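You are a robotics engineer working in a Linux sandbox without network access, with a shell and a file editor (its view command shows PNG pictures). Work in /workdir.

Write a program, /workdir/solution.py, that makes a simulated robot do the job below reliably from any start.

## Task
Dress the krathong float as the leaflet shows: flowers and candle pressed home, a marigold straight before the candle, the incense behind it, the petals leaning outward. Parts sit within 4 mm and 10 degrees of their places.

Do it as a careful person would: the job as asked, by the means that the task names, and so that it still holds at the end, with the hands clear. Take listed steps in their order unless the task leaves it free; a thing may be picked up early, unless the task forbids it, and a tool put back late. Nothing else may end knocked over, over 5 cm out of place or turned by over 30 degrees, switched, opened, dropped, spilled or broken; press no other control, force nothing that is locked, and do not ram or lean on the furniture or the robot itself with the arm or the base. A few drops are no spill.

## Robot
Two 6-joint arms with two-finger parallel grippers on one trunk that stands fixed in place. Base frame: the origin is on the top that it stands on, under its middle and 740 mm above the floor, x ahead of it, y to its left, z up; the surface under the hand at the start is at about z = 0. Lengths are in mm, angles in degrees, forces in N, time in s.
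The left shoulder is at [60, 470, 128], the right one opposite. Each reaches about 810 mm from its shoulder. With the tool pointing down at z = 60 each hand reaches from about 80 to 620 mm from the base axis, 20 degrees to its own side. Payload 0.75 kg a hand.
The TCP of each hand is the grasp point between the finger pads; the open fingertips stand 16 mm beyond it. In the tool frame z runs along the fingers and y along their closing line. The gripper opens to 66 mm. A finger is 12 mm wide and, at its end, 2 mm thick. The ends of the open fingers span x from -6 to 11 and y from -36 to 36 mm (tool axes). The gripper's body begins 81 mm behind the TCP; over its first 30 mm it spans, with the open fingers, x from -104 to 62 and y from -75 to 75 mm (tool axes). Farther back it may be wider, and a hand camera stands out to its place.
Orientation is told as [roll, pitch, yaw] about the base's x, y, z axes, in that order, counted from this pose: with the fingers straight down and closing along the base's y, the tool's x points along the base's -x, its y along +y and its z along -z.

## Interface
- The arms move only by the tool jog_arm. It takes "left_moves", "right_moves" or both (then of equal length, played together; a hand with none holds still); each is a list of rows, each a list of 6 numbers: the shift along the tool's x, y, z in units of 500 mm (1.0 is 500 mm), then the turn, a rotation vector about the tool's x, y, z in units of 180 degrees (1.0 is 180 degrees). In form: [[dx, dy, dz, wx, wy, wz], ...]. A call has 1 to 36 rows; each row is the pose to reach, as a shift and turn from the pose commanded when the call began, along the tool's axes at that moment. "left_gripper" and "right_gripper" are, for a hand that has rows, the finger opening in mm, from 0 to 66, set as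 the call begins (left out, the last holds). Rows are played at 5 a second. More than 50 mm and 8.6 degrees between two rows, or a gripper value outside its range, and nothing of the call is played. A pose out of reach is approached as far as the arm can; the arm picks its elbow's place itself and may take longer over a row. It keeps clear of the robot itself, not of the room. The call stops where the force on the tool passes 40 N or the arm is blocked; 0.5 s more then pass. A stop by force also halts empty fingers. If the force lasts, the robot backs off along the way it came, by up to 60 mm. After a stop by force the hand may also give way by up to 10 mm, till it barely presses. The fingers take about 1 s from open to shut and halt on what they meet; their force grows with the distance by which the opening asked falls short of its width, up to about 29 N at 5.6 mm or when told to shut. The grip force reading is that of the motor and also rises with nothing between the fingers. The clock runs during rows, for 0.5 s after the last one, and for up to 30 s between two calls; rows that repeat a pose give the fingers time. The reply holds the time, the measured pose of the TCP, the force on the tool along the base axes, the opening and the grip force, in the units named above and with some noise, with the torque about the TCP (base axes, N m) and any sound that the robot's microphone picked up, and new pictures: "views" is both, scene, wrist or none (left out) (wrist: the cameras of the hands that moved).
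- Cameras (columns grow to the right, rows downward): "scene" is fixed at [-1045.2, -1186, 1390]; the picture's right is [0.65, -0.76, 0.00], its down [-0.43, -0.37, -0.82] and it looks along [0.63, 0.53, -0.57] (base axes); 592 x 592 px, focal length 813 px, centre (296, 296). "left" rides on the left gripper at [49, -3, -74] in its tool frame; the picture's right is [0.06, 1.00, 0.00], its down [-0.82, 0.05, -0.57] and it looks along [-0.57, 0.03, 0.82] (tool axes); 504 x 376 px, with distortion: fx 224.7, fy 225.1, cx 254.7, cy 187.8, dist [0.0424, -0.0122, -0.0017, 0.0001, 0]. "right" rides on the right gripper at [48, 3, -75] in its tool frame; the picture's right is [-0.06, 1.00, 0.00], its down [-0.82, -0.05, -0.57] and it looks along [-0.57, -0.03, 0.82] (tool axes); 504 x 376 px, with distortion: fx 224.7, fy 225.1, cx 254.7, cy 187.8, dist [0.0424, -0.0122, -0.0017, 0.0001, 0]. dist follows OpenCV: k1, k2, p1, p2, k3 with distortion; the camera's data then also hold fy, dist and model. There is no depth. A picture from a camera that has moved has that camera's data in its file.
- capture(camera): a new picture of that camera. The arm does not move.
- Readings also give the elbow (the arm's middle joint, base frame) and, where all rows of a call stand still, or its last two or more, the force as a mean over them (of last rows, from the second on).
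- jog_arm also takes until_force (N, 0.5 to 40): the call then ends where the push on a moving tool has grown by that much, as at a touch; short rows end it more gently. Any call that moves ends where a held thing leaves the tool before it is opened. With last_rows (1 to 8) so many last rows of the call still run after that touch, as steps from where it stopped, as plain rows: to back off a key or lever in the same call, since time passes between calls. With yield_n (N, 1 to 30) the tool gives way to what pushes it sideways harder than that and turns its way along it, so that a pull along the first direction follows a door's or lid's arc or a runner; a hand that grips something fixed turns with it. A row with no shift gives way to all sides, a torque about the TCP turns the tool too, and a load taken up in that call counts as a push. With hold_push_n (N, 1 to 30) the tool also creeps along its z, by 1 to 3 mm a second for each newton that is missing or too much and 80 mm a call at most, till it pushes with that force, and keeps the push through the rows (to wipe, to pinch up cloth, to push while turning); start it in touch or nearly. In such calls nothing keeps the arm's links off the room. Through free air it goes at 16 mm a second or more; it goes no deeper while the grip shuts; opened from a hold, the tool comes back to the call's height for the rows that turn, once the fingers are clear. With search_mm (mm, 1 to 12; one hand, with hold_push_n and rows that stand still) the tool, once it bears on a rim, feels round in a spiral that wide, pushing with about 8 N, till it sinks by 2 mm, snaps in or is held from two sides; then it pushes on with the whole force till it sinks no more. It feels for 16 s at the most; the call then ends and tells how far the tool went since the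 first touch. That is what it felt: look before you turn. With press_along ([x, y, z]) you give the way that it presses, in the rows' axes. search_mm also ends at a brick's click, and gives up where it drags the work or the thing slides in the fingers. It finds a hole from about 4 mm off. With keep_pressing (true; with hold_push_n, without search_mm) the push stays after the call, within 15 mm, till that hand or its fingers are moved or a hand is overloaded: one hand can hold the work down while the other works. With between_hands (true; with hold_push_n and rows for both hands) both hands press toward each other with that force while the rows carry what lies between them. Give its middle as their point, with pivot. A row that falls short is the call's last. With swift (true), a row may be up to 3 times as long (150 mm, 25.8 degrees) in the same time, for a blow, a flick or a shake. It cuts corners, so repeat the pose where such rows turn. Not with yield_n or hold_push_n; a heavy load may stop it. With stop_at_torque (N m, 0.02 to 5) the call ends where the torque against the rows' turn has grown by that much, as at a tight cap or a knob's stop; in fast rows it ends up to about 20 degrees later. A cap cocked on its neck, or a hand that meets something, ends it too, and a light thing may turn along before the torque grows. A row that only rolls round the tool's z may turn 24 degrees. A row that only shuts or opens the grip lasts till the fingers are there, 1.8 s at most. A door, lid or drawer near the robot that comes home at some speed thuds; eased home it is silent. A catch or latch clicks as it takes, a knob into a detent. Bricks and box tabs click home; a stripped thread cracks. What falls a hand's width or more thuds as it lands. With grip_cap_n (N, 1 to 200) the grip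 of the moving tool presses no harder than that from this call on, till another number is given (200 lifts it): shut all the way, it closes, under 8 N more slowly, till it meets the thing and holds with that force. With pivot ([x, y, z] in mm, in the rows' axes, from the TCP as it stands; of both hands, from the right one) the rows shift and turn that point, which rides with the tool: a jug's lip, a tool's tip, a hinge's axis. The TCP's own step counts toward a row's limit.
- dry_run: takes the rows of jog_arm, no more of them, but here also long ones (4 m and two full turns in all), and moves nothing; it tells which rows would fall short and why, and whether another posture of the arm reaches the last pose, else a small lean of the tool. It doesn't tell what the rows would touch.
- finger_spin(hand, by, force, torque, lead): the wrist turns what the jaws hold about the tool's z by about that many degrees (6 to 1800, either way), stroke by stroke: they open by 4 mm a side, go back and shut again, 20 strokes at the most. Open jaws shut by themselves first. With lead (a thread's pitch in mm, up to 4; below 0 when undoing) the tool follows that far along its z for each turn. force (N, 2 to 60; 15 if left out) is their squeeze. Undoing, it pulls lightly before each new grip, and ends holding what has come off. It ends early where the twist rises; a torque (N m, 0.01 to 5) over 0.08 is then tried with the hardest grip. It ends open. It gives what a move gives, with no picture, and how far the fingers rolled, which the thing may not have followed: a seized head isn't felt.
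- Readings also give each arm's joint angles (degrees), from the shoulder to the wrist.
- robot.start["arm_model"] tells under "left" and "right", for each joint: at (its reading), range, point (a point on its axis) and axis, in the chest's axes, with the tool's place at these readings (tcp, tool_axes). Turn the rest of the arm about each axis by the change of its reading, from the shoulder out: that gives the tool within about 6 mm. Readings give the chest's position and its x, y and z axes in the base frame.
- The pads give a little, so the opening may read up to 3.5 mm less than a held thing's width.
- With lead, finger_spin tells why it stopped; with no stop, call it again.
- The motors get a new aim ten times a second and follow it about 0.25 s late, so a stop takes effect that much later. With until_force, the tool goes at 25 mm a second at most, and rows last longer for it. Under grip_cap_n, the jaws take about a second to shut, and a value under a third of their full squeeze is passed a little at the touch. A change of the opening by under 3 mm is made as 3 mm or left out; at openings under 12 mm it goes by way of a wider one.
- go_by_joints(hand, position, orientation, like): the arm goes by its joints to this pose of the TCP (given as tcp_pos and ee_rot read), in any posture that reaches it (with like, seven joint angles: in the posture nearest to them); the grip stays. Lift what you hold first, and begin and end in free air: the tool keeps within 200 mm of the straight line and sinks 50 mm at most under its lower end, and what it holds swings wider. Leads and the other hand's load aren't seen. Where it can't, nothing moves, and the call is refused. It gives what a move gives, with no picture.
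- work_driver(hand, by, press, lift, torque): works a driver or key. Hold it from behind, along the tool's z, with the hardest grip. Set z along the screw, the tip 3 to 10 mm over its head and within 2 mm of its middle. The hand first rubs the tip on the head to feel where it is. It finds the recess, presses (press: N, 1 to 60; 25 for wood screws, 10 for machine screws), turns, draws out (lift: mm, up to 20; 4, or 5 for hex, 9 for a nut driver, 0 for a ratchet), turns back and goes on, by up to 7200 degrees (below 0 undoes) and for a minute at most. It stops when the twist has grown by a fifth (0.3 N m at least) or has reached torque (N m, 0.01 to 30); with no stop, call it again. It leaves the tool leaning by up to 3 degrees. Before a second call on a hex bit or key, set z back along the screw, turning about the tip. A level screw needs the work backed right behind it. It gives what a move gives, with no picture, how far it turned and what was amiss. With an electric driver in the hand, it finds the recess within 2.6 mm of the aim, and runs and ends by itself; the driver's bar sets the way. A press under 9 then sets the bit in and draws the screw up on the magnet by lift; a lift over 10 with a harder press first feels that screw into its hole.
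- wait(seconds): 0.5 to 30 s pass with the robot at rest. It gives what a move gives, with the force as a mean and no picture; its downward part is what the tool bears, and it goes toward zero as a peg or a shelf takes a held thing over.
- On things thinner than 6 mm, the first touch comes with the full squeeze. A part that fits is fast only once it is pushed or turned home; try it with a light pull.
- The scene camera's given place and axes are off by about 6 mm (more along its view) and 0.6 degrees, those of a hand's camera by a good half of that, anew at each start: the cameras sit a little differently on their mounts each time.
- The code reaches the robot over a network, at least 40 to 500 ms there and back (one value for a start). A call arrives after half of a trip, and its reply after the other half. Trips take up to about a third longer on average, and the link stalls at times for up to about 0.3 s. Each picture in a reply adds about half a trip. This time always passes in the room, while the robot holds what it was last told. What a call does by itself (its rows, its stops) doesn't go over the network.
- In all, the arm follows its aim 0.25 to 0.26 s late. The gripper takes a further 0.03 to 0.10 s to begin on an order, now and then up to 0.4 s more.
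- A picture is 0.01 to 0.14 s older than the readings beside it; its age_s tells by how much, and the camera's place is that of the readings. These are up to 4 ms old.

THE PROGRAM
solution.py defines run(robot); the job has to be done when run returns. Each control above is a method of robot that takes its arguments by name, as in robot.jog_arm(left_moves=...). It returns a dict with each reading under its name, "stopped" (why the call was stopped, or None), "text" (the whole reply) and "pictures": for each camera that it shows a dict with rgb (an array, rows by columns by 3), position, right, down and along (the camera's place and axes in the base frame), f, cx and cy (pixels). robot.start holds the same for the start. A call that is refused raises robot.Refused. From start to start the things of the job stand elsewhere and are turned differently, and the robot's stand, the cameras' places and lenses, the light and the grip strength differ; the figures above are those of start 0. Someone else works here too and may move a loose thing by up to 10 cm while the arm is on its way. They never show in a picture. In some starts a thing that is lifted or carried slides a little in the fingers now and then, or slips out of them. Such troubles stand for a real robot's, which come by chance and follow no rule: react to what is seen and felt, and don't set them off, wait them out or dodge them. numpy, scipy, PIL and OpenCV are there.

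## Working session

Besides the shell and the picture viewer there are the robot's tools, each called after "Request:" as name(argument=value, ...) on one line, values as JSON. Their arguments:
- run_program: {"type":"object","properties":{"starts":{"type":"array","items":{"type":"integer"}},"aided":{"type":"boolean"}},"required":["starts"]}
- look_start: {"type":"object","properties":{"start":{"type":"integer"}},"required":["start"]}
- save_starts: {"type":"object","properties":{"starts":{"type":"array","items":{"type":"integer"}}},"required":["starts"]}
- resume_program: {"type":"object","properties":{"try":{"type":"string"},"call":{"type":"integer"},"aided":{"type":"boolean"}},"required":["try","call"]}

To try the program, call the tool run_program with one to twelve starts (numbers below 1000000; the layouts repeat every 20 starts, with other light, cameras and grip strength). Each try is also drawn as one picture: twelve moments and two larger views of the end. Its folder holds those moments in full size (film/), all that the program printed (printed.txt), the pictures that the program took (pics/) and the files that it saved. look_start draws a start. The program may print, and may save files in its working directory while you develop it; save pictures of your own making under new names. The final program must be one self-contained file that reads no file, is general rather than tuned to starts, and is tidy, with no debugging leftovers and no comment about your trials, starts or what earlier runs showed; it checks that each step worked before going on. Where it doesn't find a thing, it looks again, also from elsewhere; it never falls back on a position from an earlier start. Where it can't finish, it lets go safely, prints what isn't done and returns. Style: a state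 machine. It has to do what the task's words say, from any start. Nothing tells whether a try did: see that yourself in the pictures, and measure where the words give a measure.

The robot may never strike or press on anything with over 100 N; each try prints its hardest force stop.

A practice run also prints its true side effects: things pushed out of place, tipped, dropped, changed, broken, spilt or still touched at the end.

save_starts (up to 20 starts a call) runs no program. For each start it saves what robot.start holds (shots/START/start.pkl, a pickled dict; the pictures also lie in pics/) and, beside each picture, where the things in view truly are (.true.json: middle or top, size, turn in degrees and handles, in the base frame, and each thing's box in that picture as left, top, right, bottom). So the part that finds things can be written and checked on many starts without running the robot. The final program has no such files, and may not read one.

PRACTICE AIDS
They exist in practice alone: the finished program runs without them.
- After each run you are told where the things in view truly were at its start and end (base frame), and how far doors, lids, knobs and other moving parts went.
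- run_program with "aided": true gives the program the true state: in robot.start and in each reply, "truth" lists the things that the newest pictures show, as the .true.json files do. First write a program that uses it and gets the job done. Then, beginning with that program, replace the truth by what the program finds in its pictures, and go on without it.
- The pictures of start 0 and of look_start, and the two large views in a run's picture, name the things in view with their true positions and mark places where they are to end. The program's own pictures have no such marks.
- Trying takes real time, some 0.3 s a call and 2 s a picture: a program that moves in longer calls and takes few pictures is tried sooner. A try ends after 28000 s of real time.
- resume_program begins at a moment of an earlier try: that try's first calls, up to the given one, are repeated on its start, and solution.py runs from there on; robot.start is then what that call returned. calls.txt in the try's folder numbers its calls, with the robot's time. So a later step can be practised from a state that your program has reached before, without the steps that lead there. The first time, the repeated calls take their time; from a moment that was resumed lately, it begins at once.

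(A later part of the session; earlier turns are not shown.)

```bash
cd /workdir; cat src/a_geom.py src/b_arm.py src/d_hand.py
```

```text
"""Dress a krathong float with two arms, guided by the hand cameras."""
import copy
from dataclasses import dataclass

import cv2
import numpy as np
from scipy.optimize import least_squares
from scipy.spatial.transform import Rotation

# ---------------------------------------------------------------- geometry
# Lengths are in mm and angles in degrees. A pose is a 4 x 4 matrix.

UP = np.array([0.0, 0.0, 1.0])


def vec(*values):
    return np.array(values, float)


def length(v):
    return float(np.linalg.norm(v))


def unit(v):
    return np.asarray(v, float) / max(length(v), 1e-9)


def wrap(angle):
    return (angle + 180.0) % 360.0 - 180.0


def heading(v):
    return float(np.degrees(np.arctan2(v[1], v[0])))


def shift(x, y=None, z=None):
    pose = np.eye(4)
    pose[:3, 3] = x if y is None else (x, y, z)
    return pose


def _turn(i, j, angle):
    c, s = np.cos(np.radians(angle)), np.sin(np.radians(angle))
    pose = np.eye(4)
    pose[i, i], pose[i, j], pose[j, i], pose[j, j] = c, -s, s, c
    return pose


def rot_x(angle):
    return _turn(1, 2, angle)


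def rot_y(angle):
    return _turn(2, 0, angle)


def rot_z(angle):
    return _turn(0, 1, angle)


def rot(rotvec):
    pose = np.eye(4)
    pose[:3, :3] = cv2.Rodrigues(np.radians(np.asarray(rotvec, float)))[0]
    return pose


def rotvec_of(pose):
    return Rotation.from_matrix(pose[:3, :3]).as_rotvec(degrees=True)


def inverse(pose):
    out = np.eye(4)
    out[:3, :3] = pose[:3, :3].T
    out[:3, 3] = -pose[:3, :3].T @ pose[:3, 3]
    return out


def apply(pose, points):
    return np.asarray(points, float) @ pose[:3, :3].T + pose[:3, 3]


def nudge(pose, change, about=None):
    """The pose shifted by change[:3] and turned by change[3:], both along the outer axes."""
    about = pose[:3, 3] if about is None else about
    return shift(about + change[:3]) @ rot(change[3:]) @ shift(-about) @ pose


def difference(a, b):
    """The shift and turn that take pose b to pose a."""
    return np.r_[a[:3, 3] - b[:3, 3], rotvec_of(a @ inverse(b))]


def raised(pose, height):
    return shift(0, 0, height) @ pose


def flat(x, y, yaw):
    return shift(x, y, 0.0) @ rot_z(yaw)


def hand_pose(position, yaw, lean=0.0):
    """Fingers down with the camera looking toward yaw, leaning forward by lean."""
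    return shift(position) @ rot_z(yaw) @ rot_y(180.0 - lean)


# ---------------------------------------------------------------- the arms

UPPER_ARM, FOREARM, HAND = vec(60.0, 0.0, 300.0), 300.0, 199.7
JOINT_LOW = vec(-170, -98, 24, -165, -100, -168)
JOINT_HIGH = vec(170, 66, 160, 165, 121, 168)
STIFFNESS = np.radians(vec(43, 265, 227, 10.4, 37, 10.4))      # N m per degree
PLAY = vec(0.22, 0.7, 0.45, 0.05, 0.05, 0.35)                  # half the friction band, degrees


class Trouble(Exception):
    """A step did not work out; the text says how."""


class Arm:
    """One arm. Its poses are as the motors read them; see Hand for true ones."""

    def __init__(self, robot, side):
        self.robot, self.side = robot, side
        self.signs = vec(-1, 1, 1, -1, 1, -1) if side == "left" else np.ones(6)
        self.shoulder = robot.start["chest position"] + vec(*robot.start["arm_model"][side]["point"][1])
        self.take(robot.start)
        self.command = self.read.copy()
        self.snapped = False
        self.sag = np.zeros(6)      # what the aim of each joint has to add for it to get there
        self.load = np.zeros(6)     # where each joint's aim lies in its friction band, -1 to 1
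        self.lags = []              # by how much the joints trailed their aims after each step of a creep

    def take(self, reply):
        def reading(name):
            return np.array(reply[f"{self.side}_{name}"], float)
        roll, pitch, yaw = reading("ee_rot")
        self.read = shift(reading("tcp_pos")) @ rot_z(yaw) @ rot_y(pitch) @ rot_x(roll) @ rot_y(180)
        self.joints = reading("joint angles")[[0, 1, 3, 4, 5, 6]] * self.signs
        self.force = reading("contact_force")
        self.width = float(reading("width"))
        self.reply = reply

    def frames(self, q):
        waist = shift(self.shoulder) @ rot_z(q[0])
        upper = waist @ rot_y(q[1])
        elbow = upper @ shift(UPPER_ARM) @ rot_y(q[2])
        roll = elbow @ shift(0, 0, FOREARM) @ rot_z(q[3])
        wrist = roll @ rot_y(q[4])
        return waist, upper, elbow, roll, wrist, wrist @ shift(0, 0, HAND) @ rot_z(q[5])

    def forward(self, q):
        return self.frames(q)[-1]

    def solve(self, pose):
        """Joint angles for a pose, elbow up; the arm stretches toward one that is too far."""
        wrist = pose[:3, 3] - HAND * pose[:3, 2] - self.shoulder
        upper, offset = length(UPPER_ARM), np.arctan2(UPPER_ARM[0], UPPER_ARM[2])
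        bend = np.arccos(np.clip((wrist @ wrist - upper ** 2 - FOREARM ** 2) / (2 * upper * FOREARM), -1, 1))
        lift = np.arctan2(length(wrist[:2]), wrist[2]) - np.arctan2(FOREARM * np.sin(bend),
                                                                    upper + FOREARM * np.cos(bend))
        q = [heading(wrist), np.degrees(lift - offset), np.degrees(bend + offset)]
        m = (rot_y(-q[1] - q[2]) @ rot_z(-q[0]) @ pose)[:3, :3]
        return np.r_[q, np.degrees([np.arctan2(m[1, 2], m[0, 2]), np.arccos(np.clip(m[2, 2], -1, 1)),
                                    np.arctan2(m[2, 1], -m[2, 0])])]

    def margin(self, pose):
        """Degrees by which the pose stays inside the joints' useful ranges."""
        q = self.solve(pose)
        return float(min((q - JOINT_LOW).min(), (JOINT_HIGH - q).min(), q[4] - 15.0))

    def send(self, poses, grip=None, **options):
        """Play commanded poses as rows and keep track of the command and the joints' friction."""
        before, aim_before, self.lags = self.joints, self.solve(self.command), []
        steps = [inverse(self.command) @ pose for pose in poses]
        options[f"{self.side}_moves"] = [np.r_[s[:3, 3] / 500, rotvec_of(s) / 180].tolist() for s in steps]
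        if grip is not None:
            options[f"{self.side}_gripper"] = float(grip)
        self.take(self.robot.jog_arm(**options))
        self.snapped |= "snap" in self.reply["text"]
        if self.reply["stopped"] or "out of reach" in self.reply["text"]:
            self.command, self.load = self.read.copy(), np.zeros(6)
            raise Trouble(f"the {self.side} arm stopped: {self.reply['stopped'] or 'out of reach'}")
        self.command = poses[-1]
        slip = self.solve(self.command) - aim_before - (self.joints - before)
        self.load = np.clip(self.load + slip / PLAY, -1, 1)

    def play(self, aims, **options):
        """Command these joint angles in turn, in rows and calls of a size that the robot takes."""
        poses, last = [], self.command
        for goal in map(self.forward, aims):
            change = difference(goal, last)
            count = int(max(length(change[:3]) / 48, length(change[3:]) / 8.4)) + 1
            poses += [nudge(last, change * k / count) for k in range(1, count + 1)]
            last = goal
        while poses:
            count = 1
            while count < min(len(poses), 36) and length(difference(poses[count], self.command)[3:]) < 165:
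                count += 1
            self.send(poses[:count], **options)
            poses = poses[count:]

    def follow(self, path, touching=False, **options):
        """Pass through read poses, with each joint's aim led across its friction band."""
        q, load, aims = self.solve(self.read), self.load, []
        if not touching:
            self.sag = self.solve(self.command) - q - load * PLAY
        load = load * (np.abs([self.solve(pose) - q for pose in path]).max(axis=0) > 0.01)
        for pose in path:
            step = self.solve(pose) - q
            q, load = q + step, np.where(np.abs(step) > 0.05, np.sign(step), load)
            aims.append(q + self.sag + load * PLAY)
        self.play(aims, **options)
        self.load = load

    def bear(self, path, point, force, bias=0.0):
        """Pass through read poses while a point of the tool pushes with this force."""
        aims = []
        for pose in path:
            q = self.solve(pose)
            torques = [np.cross(apply(pose, point) - frame[:3, 3], force) @ frame[:3, axis] / 1000
                       for frame, axis in zip(self.frames(q), (2, 1, 1, 2, 1, 2))]
            aims.append(q + self.sag + torques / STIFFNESS + np.sign(torques) * PLAY * (0, 1, 0, 0, 0, 0) + bias)
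        self.play(aims)
        self.load = np.zeros(6)

    def lean_on(self, depth):
        """Aim the shoulder lower by about this much, to tell a joint that sticks from a touch."""
        reach = length((self.read[:3, 3] - self.shoulder)[:2])
        self.play([self.solve(self.command) + vec(0, np.degrees(depth / reach), 0, 0, 0, 0)] * 2)

    def relax(self):
        """Stop pushing and stay in place."""
        self.bear([self.read] * 2, np.zeros(3), np.zeros(3))

    def grip(self, opening, **options):
        self.send([self.command] * 2, grip=opening, **options)

    def straight(self, start, goal, step):
        """Poses on a straight line; the hand turns the way that its joints allow."""
        q0, q1 = self.solve(start), self.solve(goal)
        turn = max(length(difference(goal, start)[3:]), abs(q1[5] - q0[5] - q1[0] + q0[0]))
        count = int(max(length(goal[:3, 3] - start[:3, 3]) / step, turn / 7.0)) + 1
        path = []
        for t in np.arange(1, count + 1) / count:
            pose = nudge(start, difference(goal, start) * t) if turn < 20 else self.forward(q0 + (q1 - q0) * t)
            pose[:3, 3] = start[:3, 3] * (1 - t) + goal[:3, 3] * t
            path.append(pose)
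        return path


# ---------------------------------------------------------------- the hands

FINGER_EDGE = np.array([[-5.4, -1.0], [-2.6, 15.2], [7.6, 15.2], [20.4, -22.0]])     # tool x, z
FINGER = np.array([[2 + x * half, y, z] for z, half, thick in ((16, 5.5, 2), (-30, 19.5, 17))
                   for x in (-1, 1) for y in (0, thick)])
JOINT_ERROR = vec(0.8, 0.8, 3.0, 2.0, 4.0)          # usual offsets of joints 2 to 6, degrees


def camera_pose(picture):
    pose = shift(picture["position"])
    pose[:3, :3] = Rotation.from_matrix(np.transpose([picture[k] for k in ("right", "down", "along")])).as_matrix()
    return pose


def table_colour(views):
    """The commonest colour on the work area."""
    area = np.array([[x, y, 0.0] for x in range(120, 480, 8) for y in range(-420, 420, 8)])
    colours = np.vstack([sample(v.raw, p[v.shows(p) & (p[:, 1] < v.centre[1])])
                         for v in views for p in [v.project(area)]]) + 1.0
    logs = np.log(colours)
    marks = np.c_[logs[:, 1] / 0.25, (logs[:, [0, 2]] - logs[:, 1:2]) / 0.04]
    plain = marks[::7][np.abs(marks[::7, 1:]).max(axis=1) < 9]
    votes = [(np.abs(marks - mark).max(axis=1) < 1).sum() for mark in plain]
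    return np.median(colours[np.abs(marks - plain[np.argmax(votes)]).max(axis=1) < 1.5], axis=0)


class Hand(Arm):
    """An arm with its camera. It learns from pictures where its fingers truly are."""

    def __init__(self, robot, side):
        super().__init__(robot, side)
        self.mount = self.stated_mount = inverse(self.read) @ camera_pose(robot.start["pictures"][side])
        self.white = np.full(3, 160.0)
        self.offsets = np.zeros(6)      # true joint angles less the read ones
        self.model_doubt = vec(10.0, 4.0)       # of the height and the tilt
        self.trim = np.zeros(6)         # what the last picture added to the model
        self.trimmed_at = None
        self.part = None                # what it holds

    def model(self, read, offsets):
        q = self.solve(read)
        return self.forward(q + offsets) @ inverse(self.forward(q)) @ read

    def true(self, read):
        return nudge(self.model(read, self.offsets), self.trim)

    def reading_for(self, pose):
        return self.model(nudge(pose, -self.trim), -self.offsets)

    @property
    def pose(self):
        return self.true(self.read)

    def go(self, pose, step=25.0, **options):
        """Straight to a true pose."""
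        self.follow(self.straight(self.read, self.reading_for(pose), step), **options)

    def creep(self, point, goal):
        """Lower a point of the tool to a place nearly below it.

        Only the shoulder and the wrist move, since the other joints stick too much for small steps.
        The shoulder's motion shakes the wrist free, so that it trails its aim by its sag alone.
        """
        q, aim, lags = self.solve(self.read), self.solve(self.command), self.lags

        def miss(change):
            pose = self.forward(q + vec(0, change[0], 0, change[1], change[2], 0))
            return (apply(self.true(pose), point) - goal) * vec(1, 1, 0.2)
        drop, roll, pitch = least_squares(miss, vec(0.1, 0, 0), bounds=([0, -5, -4], [5, 5, 4])).x
        if lags:
            lags = lags + [aim - q]
            aim[3:5] = (q + np.mean(lags, axis=0))[3:5]
        else:
            aim += (vec(0, 1, 0, 0, 0, 0) - self.load) * PLAY
        steps = int(drop / 0.4) + 2
        self.play([aim + vec(0, drop * k / steps, 0, roll, pitch, 0) for k in range(steps + 1)])
        self.load, self.lags = vec(0, 1, 0, 0, 0, 0), lags or [self.solve(self.command) - self.solve(self.read)]
        note('creep', vec(drop, roll, pitch), 'left over', goal - apply(self.pose, point))

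    def holds(self):
        return self.part is not None and self.width > self.part.kind.widths[0]

    def look(self):
        """A view from where the hand is now."""
        picture = self.robot.capture(camera=self.side)["pictures"][self.side]
        self.read, kept = camera_pose(picture) @ inverse(self.stated_mount), 0.0
        if self.trimmed_at is not None:
            moved = difference(self.read, self.trimmed_at)
            kept = np.exp(-length(moved[:3]) / 250 - length(moved[3:]) / 60)
        self.trim, self.trimmed_at = self.trim * kept, self.read if kept else None
        view = View(picture, self.pose @ self.mount, self.white)
        view.read, view.doubt = self.read, self.model_doubt * np.sqrt(1.02 - kept ** 2)
        view.cover = [apply(self.pose, (FINGER + vec(0, self.width / 2, 0)) * vec(1, side, 1)) for side in (-1, 1)]
        if self.part:
            view.cover += [apply(self.part.pose, body) for body in (self.part.kind.body, self.part.kind.stem)]
        note(view)
        return view

    def level(self, view, pose):
        """Take the height and tilt at which a flat thing appears as the hand's own error."""
        tcp = self.pose[:3, 3]
        tilt = np.r_[np.zeros(3), np.degrees(np.cross(pose[:3, 2], UP))]
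        pose = nudge(pose, tilt, tcp)
        self.trim, self.trimmed_at = self.trim + tilt - np.r_[0, 0, pose[2, 3], 0, 0, 0], self.read
        moved = self.pose @ self.mount @ inverse(view.pose)
        view.pose, view.cover = moved @ view.pose, [apply(moved, body) for body in view.cover]
        return flat(pose[0, 3], pose[1, 3], heading(pose[:, 0]))

    def find_fingers(self, views):
        """Find the camera's place on the hand from the outline of the open fingertips."""
        view = copy.copy(views[0])
        view.pose, view.raw = self.mount, np.max([v.raw for v in views], axis=0)
        view.paint(self.white)

        def match(pose, reach):
            rows = []
            for side in (-0.5, 0.5):
                edge = np.insert(FINGER_EDGE, 1, side * self.width, axis=1)
                points, normals = silhouette(view, apply(pose, edge), 2.0)
                tip = apply(inverse(pose), points)[:, 2] > 0
                rows.append(trace(view, points[tip], normals[tip], "black", reach))
            return np.vstack(rows)
        fit = Fit(view, np.eye(4), match, vec(6, 3, 6, 0.1, 0.1, 0.2), (20, 10, 4, 2), shift(self.mount[:3, 3]))
        if fit.count < 40:
            raise Trouble("the fingertips do not show clearly")
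        self.mount = inverse(fit.pose) @ self.mount

    def calibrate(self, views):
        """Find the joint offsets that put the table level and at zero in all these levelled views."""
        def errors(offsets):
            found = []
            for view in views:
                error = self.model(view.read, np.r_[0, offsets]) @ self.mount @ inverse(view.pose)
                found += [apply(error, view.pose[:3, 3])[2] - view.pose[2, 3], *np.degrees(error[:2, 2]) / 0.3]
            return np.r_[found, offsets / JOINT_ERROR]
        self.offsets = np.r_[0, least_squares(errors, self.offsets[1:]).x]
        self.model_doubt, self.trim, self.trimmed_at = vec(2.0, 0.7), np.zeros(6), None
```

```bash
cd /workdir; cat src/g_plan.py
```

```text
# ---------------------------------------------------------------- keeping clear

HAND_BOXES = np.array([[[0, 0, -93.5], [31, 78, 18.5]],         # middle and half size of the fingers' rail,
                       [[48, 0, -97.5], [18, 18, 27.5]],        # the camera,
                       [[-59, 0, -127.5], [59, 45, 32.5]],      # the motor
                       [[0, 0, -185.0], [35, 40, 70.0]]])       # and the wrist
HAND_CORNERS = np.vstack([box(*half[:2], -half[2], half[2]) + middle for middle, half in HAND_BOXES])
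POLE = np.vstack([ring(52 if height < 150 else 35, height, 20) for height in range(10, 420, 18)])
FOOT = np.vstack([ring(100 if height < 90 else 60, height, 60) for height in (40, 60, 80, 105, 130)])   # of an arm
WIDE = 28.0             # the least opening with which it goes round a part
BLOCKED = 10.0          # the cost of a way from which on it is not taken
RACK_SHIFT = 30.0       # by how much a rack may be drawn out of its place
REACH_LIMITS = {"right": 545.0, "left": 430.0}      # of the slice's middle from the working shoulder


def outside(excess):
    """Distance from a box, given by how far a point exceeds its half sizes."""
    return np.linalg.norm(np.maximum(excess, 0), axis=-1) + np.minimum(excess.max(axis=-1), 0)


def hand_gaps(points, opening):
    """Distance of points, given in the tool's frame, from the hand."""
    x, y, z = points.T
    back = np.clip(16 - z, 0, 96)
    thick = 1 + 0.16 * back
    finger = np.c_[np.abs(x - 2) - 5.5 - 0.3 * back, np.abs(np.abs(y) - opening / 2 - thick) - thick,
                   np.abs(z + 32) - 48]
    return np.minimum(outside(finger), outside(np.abs(points - HAND_BOXES[:, :1]) - HAND_BOXES[:, 1:]).min(axis=0))


def forearm_gap(hand, pose):
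    """The room between the robot's pole and an arm that reaches past it."""
    arm = (pose[:3, 3] - HAND * pose[:3, 2] - hand.shoulder)[:2]
    return length(hand.shoulder[:2] + arm * np.clip(-hand.shoulder[:2] @ arm / (arm @ arm), 0, 1)) - 68


class Obstacles:
    """Groups of points that a hand has to keep clear of; the room behind them counts less."""

    def __init__(self, groups, backdrop):
        groups = groups + [backdrop]
        self.points, self.count = np.vstack(groups), len(groups)
        self.group = np.repeat(np.arange(len(groups)), [len(group) for group in groups])

    def gaps(self, pose, opening, part=None):
        """The gap to each group and to the table, of the hand and of a part that it holds."""
        local = apply(inverse(pose), self.points)
        near = np.linalg.norm(local - vec(-10, 0, -60), axis=1) < 230
        found = hand_gaps(local[near], opening)
        lowest = np.vstack([HAND_CORNERS, box(5.5, opening / 2 + 2, 16, 16) + vec(2, 0, 0)])
        if part:
            low, high = np.minimum(part.kind.body.min(axis=0), 0), part.kind.body.max(axis=0)
            around = apply(inverse(part.local), local[near])
            found = np.minimum(found, outside(np.abs(around - (low + high) / 2) - (high - low) / 2))
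            lowest = np.vstack([lowest, part.local[:3, 3]])
        gaps = np.full(self.count, 99.0)
        np.minimum.at(gaps, self.group[near], found)
        gaps[-1] = 5 + gaps[-1] / 4
        return np.r_[gaps, apply(pose, lowest)[:, 2].min()]

    def hidden(self, eye, point):
        """From 0 to 1, how nearly something stands in the line of sight to a point on the slice."""
        offsets = self.points[self.points[:, 2] > SLICE_TOP + 2] - point
        way = unit(eye - point)
        along = np.clip(offsets @ way, 0, length(eye - point))
        return float(ramp(np.linalg.norm(offsets - along[:, None] * way, axis=1).min(), 7, 3))

    def cost(self, hand, poses, opening):
        """How cramped and awkward a straight way through these poses is."""
        reads = [hand.reading_for(pose) for pose in poses]
        joints = np.array([hand.solve(read) for read in reads])
        margin = min((joints - JOINT_LOW).min(), (JOINT_HIGH - joints).min(), joints[:, 4].min() - 12)
        if margin < 2:
            return 99.0 - margin
        gaps = np.min([np.r_[self.gaps(pose, opening), forearm_gap(hand, pose)] for pose in poses], axis=0)
        foot = hand_gaps(apply(inverse(reads[0]), FOOT + hand.shoulder * vec(1, 1, 0)), opening).min()
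        return float((np.maximum(1 - gaps / 10, 0) ** 2).sum() + 5 * np.maximum(-gaps, 0).sum()
                     + 2.0 * ramp(foot, 35, 17) ** 2 + BLOCKED * (foot < 17)
                     + 0.3 * ramp(margin, 20, 0) ** 2 + 0.4 * ramp(joints[:, 4].min(), 45, 10) ** 2
                     + 2.0 * ramp(joints[:, 2].min(), 55, 24) ** 2 + 0.1 * (np.abs(joints[:, 3]).max() / 90) ** 2)


def within_reach(hand, pose):
    """The pose, drawn toward the shoulder as far as need be."""
    inward = unit((hand.shoulder - pose[:3, 3]) * vec(1, 1, 0))
    while hand.solve(pose)[2] < JOINT_LOW[2] + 4:
        pose = shift(8 * inward) @ pose
    return pose


def route(hand, goal, obstacles):
    """Read poses to a true one: up, across and down, by the lowest way that is clear."""
    start, goal, opening = hand.read, hand.reading_for(goal), max(hand.width, 20)
    best = (-np.inf, None)
    for rise in (0, 15, 30, 50, 75, 100, 140, 190):
        height = max(start[2, 3], goal[2, 3]) + rise
        first, last = (within_reach(hand, raised(pose, height - pose[2, 3])) for pose in (start, goal))
        back = unit(np.cross(UP, last[:3, 3] - first[:3, 3]))
        for detour in (0, 60, -60):
            middle = hand.straight(first, last, 30)
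            middle = [within_reach(hand, shift(back * detour * np.sin(np.pi * (k + 1) / len(middle))) @ pose)
                      for k, pose in enumerate(middle)]
            if min(hand.margin(pose) for pose in middle) < 0:
                continue
            gap = min(obstacles.gaps(hand.true(pose), opening, hand.part)[:-2].min() for pose in middle)
            merit = min(gap, 18) - rise / 100 - abs(detour) / 20
            if merit > best[0]:
                best = (merit, hand.straight(start, first, 25) + middle + hand.straight(last, goal, 25) + [goal])
            if gap >= 18:
                return best[1]
    if best[0] < 0:
        raise Trouble(f"there is no clear way for the {hand.side} hand")
    return best[1]


def viewpoint(hand, target, height, turn, lean, obstacles):
    """A clear pose from which the hand's camera sees a point between and below the fingers."""
    options = []
    for rise, share in ((0, 1), (0, 0.7), (0, 0.4), (0, 0), (35, 1), (35, 0), (70, 0)):
        yaw = heading(target - hand.shoulder) + turn * share
        for slant in range(lean, 50, 5):
            pose = hand_pose(vec(0, 0, height + rise), yaw, slant)
            eye = (pose @ hand.mount)[:3, 3]
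            seen = eye + rot_z(yaw)[:3, 0] * (eye[2] - target[2]) * np.tan(np.radians(slant + 18))
            pose = shift((target - seen) * vec(1, 1, 0)) @ pose
            if hand.solve(pose)[2] > JOINT_LOW[2] + 10:
                break
        pose = within_reach(hand, pose)
        gap = min(obstacles.gaps(pose, hand.width, hand.part)[:-2].min(), forearm_gap(hand, pose), hand.margin(pose) * 4)
        options.append((min(gap, 14), pose))
    return max(options, key=lambda option: option[0])[1]


class Bench:
    """What is known of the things on the table, and the plans that follow from it."""

    def __init__(self):
        self.slice, self.racks = Slice(), make_racks()
        self.parts = [part for rack in self.racks for part in rack.parts]
        for rack in self.racks:
            rack.neighbours = [other for other in self.racks if other is not rack]

    def obstacles(self, without=()):
        groups, backdrop = [POLE], [np.zeros((0, 3))]
        for thing in (self.slice, *self.racks):
            if thing.pose is not None:
                points = apply(thing.pose, thing.surface)
                foot = max(points[:, 0].max() + 12, 470)
                backdrop.append(np.array([[foot + 0.4 * z, thing.pose[1, 3] + y, z]
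                                          for y in range(-160, 161, 20) for z in range(10, 280, 20)]))
                groups += [points] * (thing not in without)
        groups += [apply(part.pose, part.kind.body[::1 + len(part.kind.body) // 100]) for part in self.parts
                   if part not in without and not isinstance(part.holder, Hand) and part.holder and part.holder.pose is not None]
        return Obstacles(groups, np.vstack(backdrop))

    def open_seats(self, hand, kind):
        """The empty seats for a kind of part, in the order in which they are best filled.

        Petal slots that the other hand can reach are left to the last, since it sets the petals that have fallen.
        """
        seats = [seat for seat in self.slice.seats if seat.kind == kind.name]
        shoulder = hand.shoulder * vec(1, -1 if kind.name == "petal" else 1, 1)
        far_first = sorted(seats, key=lambda seat: -length((self.slice.pose @ seat.pose)[:3, 3] - shoulder))
        if kind.name == "incense" and len(seats) == 3:
            far_first = seats if far_first.index(seats[0]) < far_first.index(seats[2]) else seats[::-1]
        return [seat for seat in far_first if not seat.part]

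    def plan_place(self, hand, part, local, seats):
        """The cost, the seat and the part's pose in the slice that suit a part held like this."""
        kind, obstacles, options = part.kind, self.obstacles([part]), []
        for rank, seat in enumerate(seats):
            for yaw in [0] if kind.name == "petal" else range(0, 360, 8):
                home = seat.home @ rot_z(yaw)
                pose = self.slice.pose @ home @ inverse(local)
                cost = obstacles.cost(hand, [pose, raised(pose, kind.depth + 30)], kind.opening)
                cost += 2 * obstacles.hidden((raised(pose, kind.depth + 3) @ hand.mount)[:3, 3],
                                             (self.slice.pose @ seat.pose)[:3, 3])
                options.append((cost + 1.5 * rank, seat, home))
            if min(option[0] for option in options) < 1.5 * (rank + 1):
                break
        return min(options, key=lambda option: option[0])

    def plan_pick(self, hand, parts):
        """The cost, the part and the tool's pose on it that are easiest both to take and to set."""
        options, placing, seats = [], {}, self.open_seats(hand, parts[0].kind)
        for part in parts:
            obstacles = self.obstacles([part])
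            for toll, grip in part.kind.grips:
                pose, slant = part.pose @ grip, tuple(np.round(grip[2, :3], 2))
                cost = obstacles.cost(hand, [pose, part.backed(pose, 25), part.hover(grip)],
                                      max(part.kind.opening, WIDE))
                if cost < BLOCKED and slant not in placing:
                    placing[slant] = self.plan_place(hand, part, inverse(grip), seats)[0]
                toll += 3 * part.doubts + sum(length(difference(grip, other)) < 20 for other in part.tried) / 2
                options.append((toll + cost + placing.get(slant, 0), part, grip))
        return min(options, key=lambda option: option[0])

    def plan_edge_grip(self, hand, petal):
        """The cost, a level frame on a petal that lies flat, and the tool's pose in it with the fingertips at its edges."""
        blade, obstacles = petal.pose @ BLADE, self.obstacles([petal, petal.rack])
        frame = shift(apply(blade, 10 * UP)[:2].tolist() + [petal.holder.top]) @ rot_z(heading(blade[:, 2]))
        grips = [hand_pose(np.zeros(3), yaw) @ shift(-2, 0, -13.7) for yaw in (0, 180)]
        return min(((obstacles.cost(hand, [raised(frame @ grip, 4), raised(frame @ grip, 70)], 66), frame, grip)
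                    for grip in grips), key=lambda option: option[0])

    def plan_rest(self, hand):
        """The tool's pose in which the held part lies lowest on a clear spot of the table."""
        part, obstacles, options = hand.part, self.obstacles(), []
        points = apply(part.local, np.vstack([part.kind.body, part.kind.stem]))
        for x in range(180, 441, 65):
            for y in np.sign(hand.shoulder[1]) * np.arange(0, 481, 80):
                for lean, roll in ((0, 0), (35, 0), (-35, 0), (0, 45), (0, -45)):
                    pose = hand_pose(vec(x, y, 0), heading(vec(x, y, 0) - hand.shoulder), lean) @ rot_x(roll)
                    pose = raised(pose, 2 - apply(pose, points)[:, 2].min())
                    cramped = ramp(obstacles.gaps(pose, 66, part)[:-1].min(), 60, 0)
                    options.append((obstacles.cost(hand, [pose, raised(pose, 40)], 66) + 3 * cramped
                                    + apply(pose, points)[:, 2].mean() / 20, pose))
        return min(options, key=lambda option: option[0])[1]

    def plan_push(self, hand, part):
        """The cost and the tool's pose on a part for pressing on its top with the fingertips."""
        obstacles, options = self.obstacles([part]), []
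        for yaw in range(0, 360, 20):
            for lean in (0, 15, 30):
                grip = hand_pose(part.kind.body[:, 2].max() * UP, yaw, lean) @ shift(-FINGERTIPS)
                pose = part.pose @ grip
                options.append((obstacles.cost(hand, [pose, raised(pose, 25)], 4) + lean / 50, grip))
        return min(options, key=lambda option: option[0])

    def rack_gap(self, places):
        """The room between the slice, at each of these places, and the nearest rack."""
        return np.min([outside(np.abs(apply(inverse(rack.pose), places)[..., :2]) - rack.half)
                       for rack in self.racks], axis=0) - SLICE_RADIUS

    def station(self, hand):
        """A place within easy reach of the hand to which the slice can be drawn in a straight line."""
        here = self.slice.pose[:3, 3]
        places = np.array([[x, y, 0.0] for x in range(150, 400, 5) for y in range(-100, 300, 5)])
        ways = self.rack_gap(here + (places - here) * np.linspace(0.15, 1, 12)[:, None, None])
        reach = np.linalg.norm((places - hand.shoulder)[:, :2], axis=1) - REACH_LIMITS[hand.side]
        cost = (np.maximum(reach + 30, 0) + 2 * np.maximum(reach - 40, 0)
                + 2 * np.maximum(245 - np.linalg.norm(places, axis=1), 0)
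                + 0.7 * np.maximum(45 - ways[-1], 0) + 20 * np.maximum(min(22, self.rack_gap(here)) - ways.min(0), 0)
                + 0.05 * np.linalg.norm(places - here, axis=1))
        return places[cost.argmin()]

    def clear_of_shoulder(self, hand, part):
        """A short way for a rack that takes this part of it away from the hand's shoulder."""
        def merit(way):
            gap = outside(np.abs(apply(inverse(part.rack.pose), self.slice.pose[:3, 3] - way)[:2]) - part.rack.half)
            return length((part.pose[:3, 3] + way - hand.shoulder)[:2]) + 2 * min(gap - SLICE_RADIUS - 20, 0)
        return max(ring(RACK_SHIFT, 0, 24), key=merit)

    def plan_drag(self, hand, thing, way):
        """The cost and the tool's pose on a thing for drawing it along a way with the fingertips."""
        obstacles, options = self.obstacles([thing]), []
        still = self.obstacles([thing] + [part for part in self.parts if part.holder is thing])
        for spot in thing.handles:
            trailing = 0.5 - 0.5 * unit(way) @ unit(thing.pose[:3, :3] @ spot * vec(1, 1, 0))
            for yaw in range(0, 360, 30):
                for lean in (0, 18, 36):
                    grip = hand_pose(spot, yaw, lean) @ shift(-2, 0, -16)
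                    grip = raised(grip, 5.5 * np.sin(np.radians(lean)))
                    pose = thing.pose @ grip
                    cost = obstacles.cost(hand, [pose, raised(pose, 40)], 12)
                    if cost < BLOCKED:
                        cost += still.cost(hand, [shift(way * t) @ pose for t in (0.5, 1.15)], 12)
                    options.append((cost + 2 * trailing + lean / 100, grip))
        return min(options, key=lambda option: option[0])
```

```bash
cd /workdir; cat src/e_parts.py
```

```text
# ---------------------------------------------------------------- the parts
# A part's origin is the point of its pin or tab, with z up; a petal leans toward its x.

BLADE = shift(0, 0, 18) @ rot_y(10.5)
BLADE_OUTLINE = ((0, 26), (10, 26), (20, 26), (32, 22), (44, 18), (55.5, 9.5), (67, 1))     # height, half width


def ring(radius, height, count=12):
    angles = np.arange(count) * 2 * np.pi / count
    return np.c_[radius * np.cos(angles), radius * np.sin(angles), np.full(count, height)]


def box(half_x, half_y, low, high):
    return np.array([[x, y, z] for x in (-half_x, half_x) for y in (-half_y, half_y) for z in (low, high)], float)


def rod(radius, low, high):
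    return np.vstack([ring(radius, z) for z in np.linspace(low, high, int((high - low) / 5) + 2)])


def pompom(radius, half_height, middle, squareness):
    """A flower head: something between a ball and a cube."""
    sphere = np.vstack([ring(np.cos(a), np.sin(a), 24) for a in np.radians(np.arange(-80, 81, 20))])
    sphere /= np.linalg.norm(sphere, squareness, axis=1, keepdims=True)
    return sphere * vec(radius, radius, half_height) + vec(0, 0, middle)


def blade():
    return apply(BLADE, [[x, y * width, z] for z, width in BLADE_OUTLINE
                         for x in (-2, 2.3) for y in (-1, -0.5, 0, 0.5, 1)])


def grips(yaws, reach, *choices, frame=np.eye(4)):
    """Tolls and tool poses for a part: each choice is a height on it and a lean, the best one first.

    The part lies this far along the fingers.
    """
    return [(0.3 * rank, frame @ hand_pose(height * UP, yaw, lean) @ shift(-1, 0, -reach))
            for rank, (height, lean) in enumerate(choices) for yaw in yaws]


@dataclass
class Kind:
    name: str
    side: str               # the hand that sets it
    colour: str
    body: np.ndarray        # points all over what shows of it when it stands
    stem: np.ndarray        # and over its pin or tab
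    depth: float            # how deep it stands in its rack and in the slice
    snaps: bool
    grips: list             # tolls and tool poses in which to take it when it stands
    opening: float          # to go round it and to let it go
    shut: float             # the opening asked to hold it; flowers would be crushed by less
    squeeze: float          # the grip's greatest force
    widths: tuple           # the least and the greatest opening that reads when it is held
    pin: tuple = ()         # where its pin shows above the point, its radius, and the colour weights that find it


SQUARE, ROUND = range(0, 360, 90), range(0, 360, 12)
KINDS = {kind.name: kind for kind in (
    Kind("marigold", "right", "orange", pompom(15.9, 11.4, 32.4, 3.0), rod(1.4, 0, 21), 20, True,
         grips(SQUARE, 9, (33, 35)), 42, 21, 20, (21.8, 36), (9, 1.4, (0, -1, 0))),
    Kind("amaranth", "right", "purple", pompom(11.1, 11.0, 31.3, 2.7), rod(1.4, 0, 21), 20, True,
         grips(SQUARE, 9.5, (32, 35)), 30, 13.8, 14, (14.4, 26), (11, 1.4, (0, -1, 0))),
    Kind("candle", "right", "yellow", rod(6.8, 20.2, 90), rod(1.8, 0, 20), 20, True,
         grips(ROUND, 2, (68, 32)), 26, 0, 20, (9, 16), (10, 1.8, (0, -1, 0))),
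    Kind("incense", "right", "wood", rod(2.45, 45, 140), rod(1.5, 0, 45), 22, False,
         grips(ROUND, 3, (88, 28), (106, 22), (131, 14)), 15, 0, 28, (1.8, 7), (30, 1.5, (1, -1, 0))),
    Kind("petal", "left", "green", blade(), box(1.3, 10, 0, 18), 18, False,
         grips((-90, 90), 0, (44, 0), (44, 12), (44, 24), (44, -12), frame=BLADE @ shift(0.45, 0, 0)),
         26, 0, 20, (2.5, 9)))}


class Part:
    """A part on a pin, placed relative to whatever holds it: a rack, a hand, the slice or the table."""

    spread = vec(2, 0.8, 0.7, 1.5, 2.5, 0.5)        # how far it may have moved in the fingers

    def __init__(self, kind, holder, local):
        self.kind, self.holder, self.local = KINDS[kind], holder, local
        self.rack, self.place = holder, local       # where it belongs until it is set
        self.gripped = None     # how it sat in the hand when that was last sure
        self.doubts = 0         # how often it was not found in its place
        self.tried = []         # the grips that have been tried on it

    @property
    def pose(self):
        return self.holder.pose @ self.local

    def backed(self, grip, distance):
        """A tool pose on the part, drawn back along the part's length."""
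        return shift(self.pose[:3, 2] * distance) @ grip

    def hover(self, grip):
        """Where the hand stops to look before it goes to a grip, with the fingertips above the part."""
        extra = max(self.kind.body[:, 2].max() - grip[2, 3] - 27, 0) * bool(self.kind.pin)
        return self.backed(shift(unit((self.pose @ grip)[:3, 0] * vec(1, 1, 0)) * extra / 2) @ self.pose @ grip, 55 + extra)

    def squared(self, local):
        """The turn by which closing fingers lay the part in their middle plane."""
        return np.cross(local[:3, 2], unit(local[:3, 2] * vec(1, 0, 1)))

    def taken_by(self, hand, spot):
        """Pass into a hand whose fingers meet at this spot."""
        local = inverse(hand.pose) @ self.pose
        spot = apply(local, spot)
        self.holder, self.local = hand, nudge(local, np.r_[0, -spot[1], 0, np.degrees(self.squared(local))], spot)
        self.gripped = self.local
        return self

    def match(self, view, pose, reach):
        return weighted(trace(view, *silhouette(view, apply(pose, self.kind.body), 3.0), self.kind.colour, reach), 0.12)

    def shown(self, view):
        """The share of the part that has its colour in the view, of what the fingers leave to see."""
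        body = self.kind.body
        points = apply(self.pose, 0.75 * body + 0.25 * body.mean(axis=0))
        free = view.shows(view.project(points)) * (1 - view.share("black", points))
        return float((view.share(self.kind.colour, points) * free).sum() / max(free.sum(), 5))

    def stands(self, view):
        """Whether the part shows in its place to the hand that has just let go of it."""
        return self.shown(view) > (0.5 if self.kind.snaps else 0.08)

    def axes(self, view):
        """The axes along which spread is told."""
        return rot_z(heading(view.pose[:, 2]))

    def match_held(self, view, pose, reach):
        return self.match(view, pose, reach)

    def ends(self, view, pose):
        """Rows like those of trace for the marks that tell where the part's point is, or None."""
        point = trace_pin(view, pose, *self.kind.pin)
        return None if point is None else pin_down(np.zeros((1, 3)), [point], 6.0)

    def track_in_hand(self, view):
        """Find how the part sits between the fingers, starting from how it was gripped."""
        hand = self.holder
        frame = shift(hand.pose[:3, 3]) @ self.axes(view)
        fit = Fit(view, self.pose, lambda pose, reach: self.match_held(view, pose, reach), self.spread, (14, 6, 3), frame)
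        ends = self.ends(view, fit.pose)
        if ends is not None:
            def match(pose, reach):
                return np.vstack([self.match_held(view, pose, reach), np.c_[apply(pose, ends[:, :3]), ends[:, 3:]]])
            fit = Fit(view, hand.pose @ self.gripped, match, self.spread, (20, 6, 3), frame)
        note('in hand', fit.change, fit.count, len(fit.misses), ends is not None and fit.misses[-len(ends):])
        self.local = inverse(hand.pose) @ fit.pose
        return ends is not None


class Petal(Part):
    """A petal is held by its faces, so the hand's camera sees only the strip of its near edge."""

    spread = vec(0.4, 1.2, 2.5, 3.0, 0.8, 0.6)
    votes = 0       # for the side to which a loose petal is taken to bend

    def claim(self, views, place):
        """How well the petal is accounted for elsewhere than lying at this place."""
        if self.holder is not self.rack or self.doubts > 1:
            return 0.0
        return min(self.shown(view) for view in views) + min(length((self.pose[:3, 3] - place)[:2]), 60) / 100

    def locate(self, view, spread, width=52.0):
        """Find a petal, squeezed to this width and bent either way, by its outline; tell whether that fits."""
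        bodies = [body * vec(1, width / 52, 1) for body in (self.kind.body, self.kind.stem)]
        points, steps = apply(self.pose, np.vstack(bodies)), np.linspace(-2, 2, 9) * spread[1]
        moves = sorted((view.pose[:3, :3] @ vec(x, y, 0) for x in steps for y in steps), key=length)
        guess = shift(max(moves, key=lambda move: view.share("green", points + move).mean() - length(move) / 300))
        guess = guess @ self.pose

        def match(pose, reach):
            return weighted(np.vstack([trace(view, *silhouette(view, apply(pose, body), 3.0), "green", reach, "other")
                                       for body in bodies]), 0.3)
        fits = [Fit(view, pose, match, spread, (16, 8, 4, 2), guess @ BLADE @ shift(0, 0, 25))
                for pose in (guess, guess @ BLADE @ rot_z(180) @ inverse(BLADE))]
        expected = len(silhouette(view, apply(guess, bodies[0]), 3.0)[0])
        note('locate', [fit.count for fit in fits], expected, self.votes, (guess - self.pose)[:3, 3], fits[0].change)
        if max(fit.count for fit in fits) < 0.6 * expected:
            return False
        self.votes += fits[0].count - fits[1].count
        self.local, self.votes = inverse(self.holder.pose) @ fits[self.votes < 0].pose, abs(self.votes)
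        return True

    def stands(self, view):
        beyond = apply(self.pose @ BLADE, [[11, y, z] for y in (-15, 0, 15) for z in (25, 35, 45)])
        note('beyond', float(view.share("green", beyond).mean()))
        return super().stands(view) and view.share("green", beyond).mean() < 0.5

    def backed(self, grip, distance):
        return shift((self.pose @ BLADE)[:3, 2] * distance) @ grip

    def squared(self, local):
        face = (local @ BLADE)[:3, 0]
        return np.cross(face, vec(0, np.sign(face[1]), 0))

    def axes(self, view):
        return shift(-(self.pose @ BLADE)[:3, 3]) @ self.pose @ BLADE

    def edge(self, view, pose, *corners):
        """Corners of the outline on the camera's side, in the part's frame."""
        near = np.sign(apply(inverse(pose), view.pose[:3, 3])[1])
        return apply(BLADE, [[0, near * BLADE_OUTLINE[k][1], BLADE_OUTLINE[k][0]] for k in corners])

    def match_held(self, view, pose, reach):
        low, high = apply(pose, self.edge(view, pose, 2, 4))
        middle, rows = low + (high - low) * np.linspace(0.08, 0.62, 14)[:, None], []
        across = unit(view.project(high) - view.project(low))[::-1] * vec(1, -1)
        for face in np.outer((-2, 2), (pose @ BLADE)[:3, 0]):
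            outward = np.sign(across @ (view.project(low + face) - view.project(low)))
            rows.append(trace_rise(view, middle + face, outward * across, min(reach, 6) / 2 + 0.5))
        return weighted(np.vstack(rows), 0.5)

    def ends(self, view, pose):
        """The strip ends at the apex; at its other end it turns pale between the widest point and the base."""
        points = self.edge(view, pose, 0, 2, 6)
        points[2, 1] *= -1
        base, widest, apex = view.project(apply(pose, points))
        down = unit(widest - apex)
        band, rows, expected = (base - widest) @ down, [], 0.0
        upper = colour_steps(view, apex, -down, 28, 45)
        if upper:
            least = min(2.0, 0.3 * max(strength for _, strength in upper))
            rise, strength = next(step for step in upper if step[1] >= least)
            trust = ramp(strength, 0.8, 4)
            expected = -0.45 * rise * trust
            rows.append([*points[2], *down, *(apex - rise * down), 2.0 * trust ** 2])
        lower = colour_steps(view, widest, down, 28, max(band, 0) + 20)
        readings = [[(1, step)] for step in lower]
        if band > 4:
            readings += [[(0, step)] for step in lower]
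            readings += [[(1, a), (0, b)] for a in lower for b in lower if abs(b[0] - a[0] - band) < 2.5 + band / 10]

        def merit(marks):
            mark, (distance, _) = marks[0]
            passed = sum(np.log(strength) for other, strength in lower if other < distance)
            return (sum(0.8 + np.log(strength) for _, (_, strength) in marks) - passed
                    - np.log1p(((distance - band * (1 - mark) - expected) / 5) ** 2))
        if not readings:
            return None
        for rank, (mark, (distance, _)) in enumerate(max(readings, key=merit)):
            rows.append([*points[mark], *down, *(widest + distance * down), 5.0 / (1 + rank)])
        return np.array(rows)
```

```bash
cd /workdir; grep -n "" runs/036_start14/notes.txt | awk -F'[][]' '$2>=440' | cut -c1-200 | head -90
```

```text
720:[440] sunk -18.64 [ 1.8 -0.8  6.4] 4.7
721:[440] == press
722:[440] == release
723:[442] == inspect
724:[444] agree 237 25 25 22 0 0 0
725:[444] slice [266.7 107.6] 107.7 trim [ 0.2  0.  -0. ] n 280 doubt [0.62, 0.82, 0.67, 0.26, 0.22, 0.4]
726:[444] beyond 0.11
727:[444] after True 0.57
728:[444] == choose
729:[444] == pick
730:[444] petal pick cost 0.04 [244.  325.7   8. ] [-45.  -24.7 147.6   8.8  45.5  56.4] 61.18
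731:[446] agree 104 104 0 138 151
732:[446] petal rack [285.4 358.2] -17.3 trim [0.4 0.4 0.3] n 138 doubt [0.58, 0.67, 0.66, 0.3, 0.27, 0.23]
733:[446] moved [ 1.3 -2.2  0.   0.   0.  -0.2] shown 0.9
734:[449] creep [ 3.   0.4 -1.5] left over [-0.2  0.8 -0.1]
735:[450] width 4.7 [ 0.6 -1.  -0.6  1.1  0.6 -0.9]
736:[450] == draw_out
737:[451] == carry
738:[451] place cost 0.0 seat 13 [-76.9   6.5 108.5  11.5  62.9  12.9]
739:[453] agree 224 21 21 35 0 1 0
740:[453] slice [266.1 106.8] 107.5 trim [ 0.1  0.1 -0. ] n 277 doubt [0.69, 0.97, 1.13, 0.54, 0.49, 0.4]
741:[453] in hand [-0.2  1.2 -0.  -0.1  0.1 -0.1] 31 31 [ 0.1 -0.3  0.4]
742:[453] off [ 2.1  1.9 25.9] turn [ 1.3 -0.5  0.1]
743:[453] == align
744:[455] agree 220 21 21 22 0 0 0
745:[455] slice [266.2 107. ] 107.6 trim [ 0.1  0.1 -0. ] n 261 doubt [0.38, 0.63, 0.61, 0.25, 0.23, 0.38]
746:[455] in hand [-0.2  1.2  0.  -0.1  0.1 -0.1] 31 31 [ 0.1 -0.3  0.4]
747:[455] off [-0.2 -0.1 15.6] turn [ 0.1  0.  -0. ]
748:[456] creep [ 1.   0.1 -0.3] left over [-0.2  1.  -2.1]
749:[457] creep [ 1.   0.  -0.1] left over [ 1.2 -0.8  0. ]
750:[458] agree 194 21 21 0 0 0 0
751:[458] slice [266.3 107. ] 107.5 trim [ 0.1  0.1 -0. ] n 209 doubt [0.45, 1.03, 0.63, 0.25, 0.23, 0.58]
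752:[458] in hand [-0.2  1.2 -0.  -0.1  0.1 -0.1] 31 31 [ 0.1 -0.3  0.4]
753:[458] off [-0.9  0.7  4.6] turn [ 1.4  0.4 -0. ]
754:[458] == enter
755:[459] creep [ 1.3  0.2 -0.6] left over [ 0.7 -0.6  1.6]
756:[459] probe [-0.7  0.6 -5.1] [-0.8  1.6  0.6]
757:[459] entered [-0.7  0.6 -5.1] [-0.8  1.6  0.6]
758:[459] == sink
759:[460] sunk -6.33 [ 0.1 -1.5  2.4] 4.7
760:[461] sunk -11.23 [ 1.1 -1.2  2.3] 4.7
761:[462] sunk -17.43 [-0.4  0.3  6.9] 4.7
762:[462] == press
763:[462] == release
764:[464] == inspect
765:[466] agree 236 13 13 23 0 1 0
766:[466] slice [266.2 106.9] 107.5 trim [ 0.1  0.1 -0.1] n 265 doubt [0.64, 0.98, 0.68, 0.3, 0.29, 0.47]
767:[466] beyond 0.0
768:[466] after True 0.49
769:[466] == choose
770:[466] == pick
771:[466] petal pick cost 0.17 [272.  409.5   8. ] [-15.8 -29.2 150.6  -0.5  45.1  91.8] 61.18
772:[468] agree 50 50 0 84 100
773:[468] petal rack [284.3 358.4] -17.2 trim [-0.5  0.2  0.1] n 84 doubt [0.92, 0.6, 0.97, 0.29, 0.35, 0.38]
774:[468] moved [-1.1  0.2  0.   0.  -0.   0. ] shown 1.0
775:[471] creep [ 2.9 -0.3 -1.3] left over [-0.5  0.5  0.2]
776:[472] width 4.7 [ 0.5 -0.  -0.8  0.3  1.6  0.1]
777:[472] == draw_out
778:[473] == carry
779:[473] place cost 0.08 seat 16 [-58.   40.5  54.2  -1.3  95.7 -98. ]
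780:[475] agree 250 31 31 42 0 0 0
781:[475] slice [266.9 109. ] 107.5 trim [ 0.3 -0.1  0.2] n 322 doubt [0.76, 0.8, 1.09, 0.53, 0.48, 0.34]
782:[475] in hand [-0.1  0.2  0.6  1.   0.  -0. ] 30 30 [ 0. -0.]
783:[475] off [ 4.6  2.7 25.7] turn [ 2.2 -0.8  0.4]
784:[475] == align
785:[477] agree 261 31 31 55 0 1 0
786:[477] slice [266.7 109. ] 107.6 trim [ 0.3 -0.1  0.2] n 340 doubt [0.45, 0.46, 0.62, 0.26, 0.25, 0.31]
787:[477] in hand [-0.   0.3  1.4  0.  -0.1 -0. ] 24 24 [-0.1 -0. ]
788:[477] off [-1.1 -1.7 17.1] turn [-0.5  0.6 -0.3]
789:[478] creep [ 0.9  0.4 -0.1] left over [-0.5  0.3 -0.7]
790:[479] creep [ 0.6 -0.1 -0.1] left over [ 1.  -0.   0.8]
791:[480] agree 246 31 31 50 0 1 0
792:[480] slice [266.8 109.1] 107.6 trim [ 0.3 -0.1  0.1] n 320 doubt [0.37, 0.39, 0.59, 0.26, 0.25, 0.28]
793:[480] in hand [-0.   0.6  0.9 -0.5 -0.1 -0. ] 22 23 [ 3.3 -0.1  0.1]
794:[480] off [-2.1  0.4  2.4] turn [ 0.4  1.6 -0.2]
795:[480] == enter
796:[481] creep [ 0.6  0.4 -0.6] left over [-0.6  0.6 -2.2]
797:[481] probe [ 0.6 -0.6 -1.3] [-1.3  3.2  0.2]
798:[482] probe [ 0.3  0.8 -4.7] [-3.9  4.4 -1.1]
799:[482] entered [ 0.3  0.8 -4.7] [-3.9  4.4 -1.1]
800:[482] == sink
801:[483] sunk -8.73 [ 1.3 -2.4  2.1] 4.7
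802:[484] sunk -11.93 [ 0.9 -3.   2. ] 4.7
803:[485] sunk -17.33 [ 2.5 -4.4  6.5] 4.7
804:[485] == press
805:[485] == release
806:[487] == inspect
807:[489] agree 244 16 17 32 0 1 0
808:[489] slice [267.3 108.7] 107.6 trim [ 0.3 -0.1  0.1] n 289 doubt [0.65, 0.7, 0.79, 0.31, 0.29, 0.43]
809:[489] beyond 0.0
```

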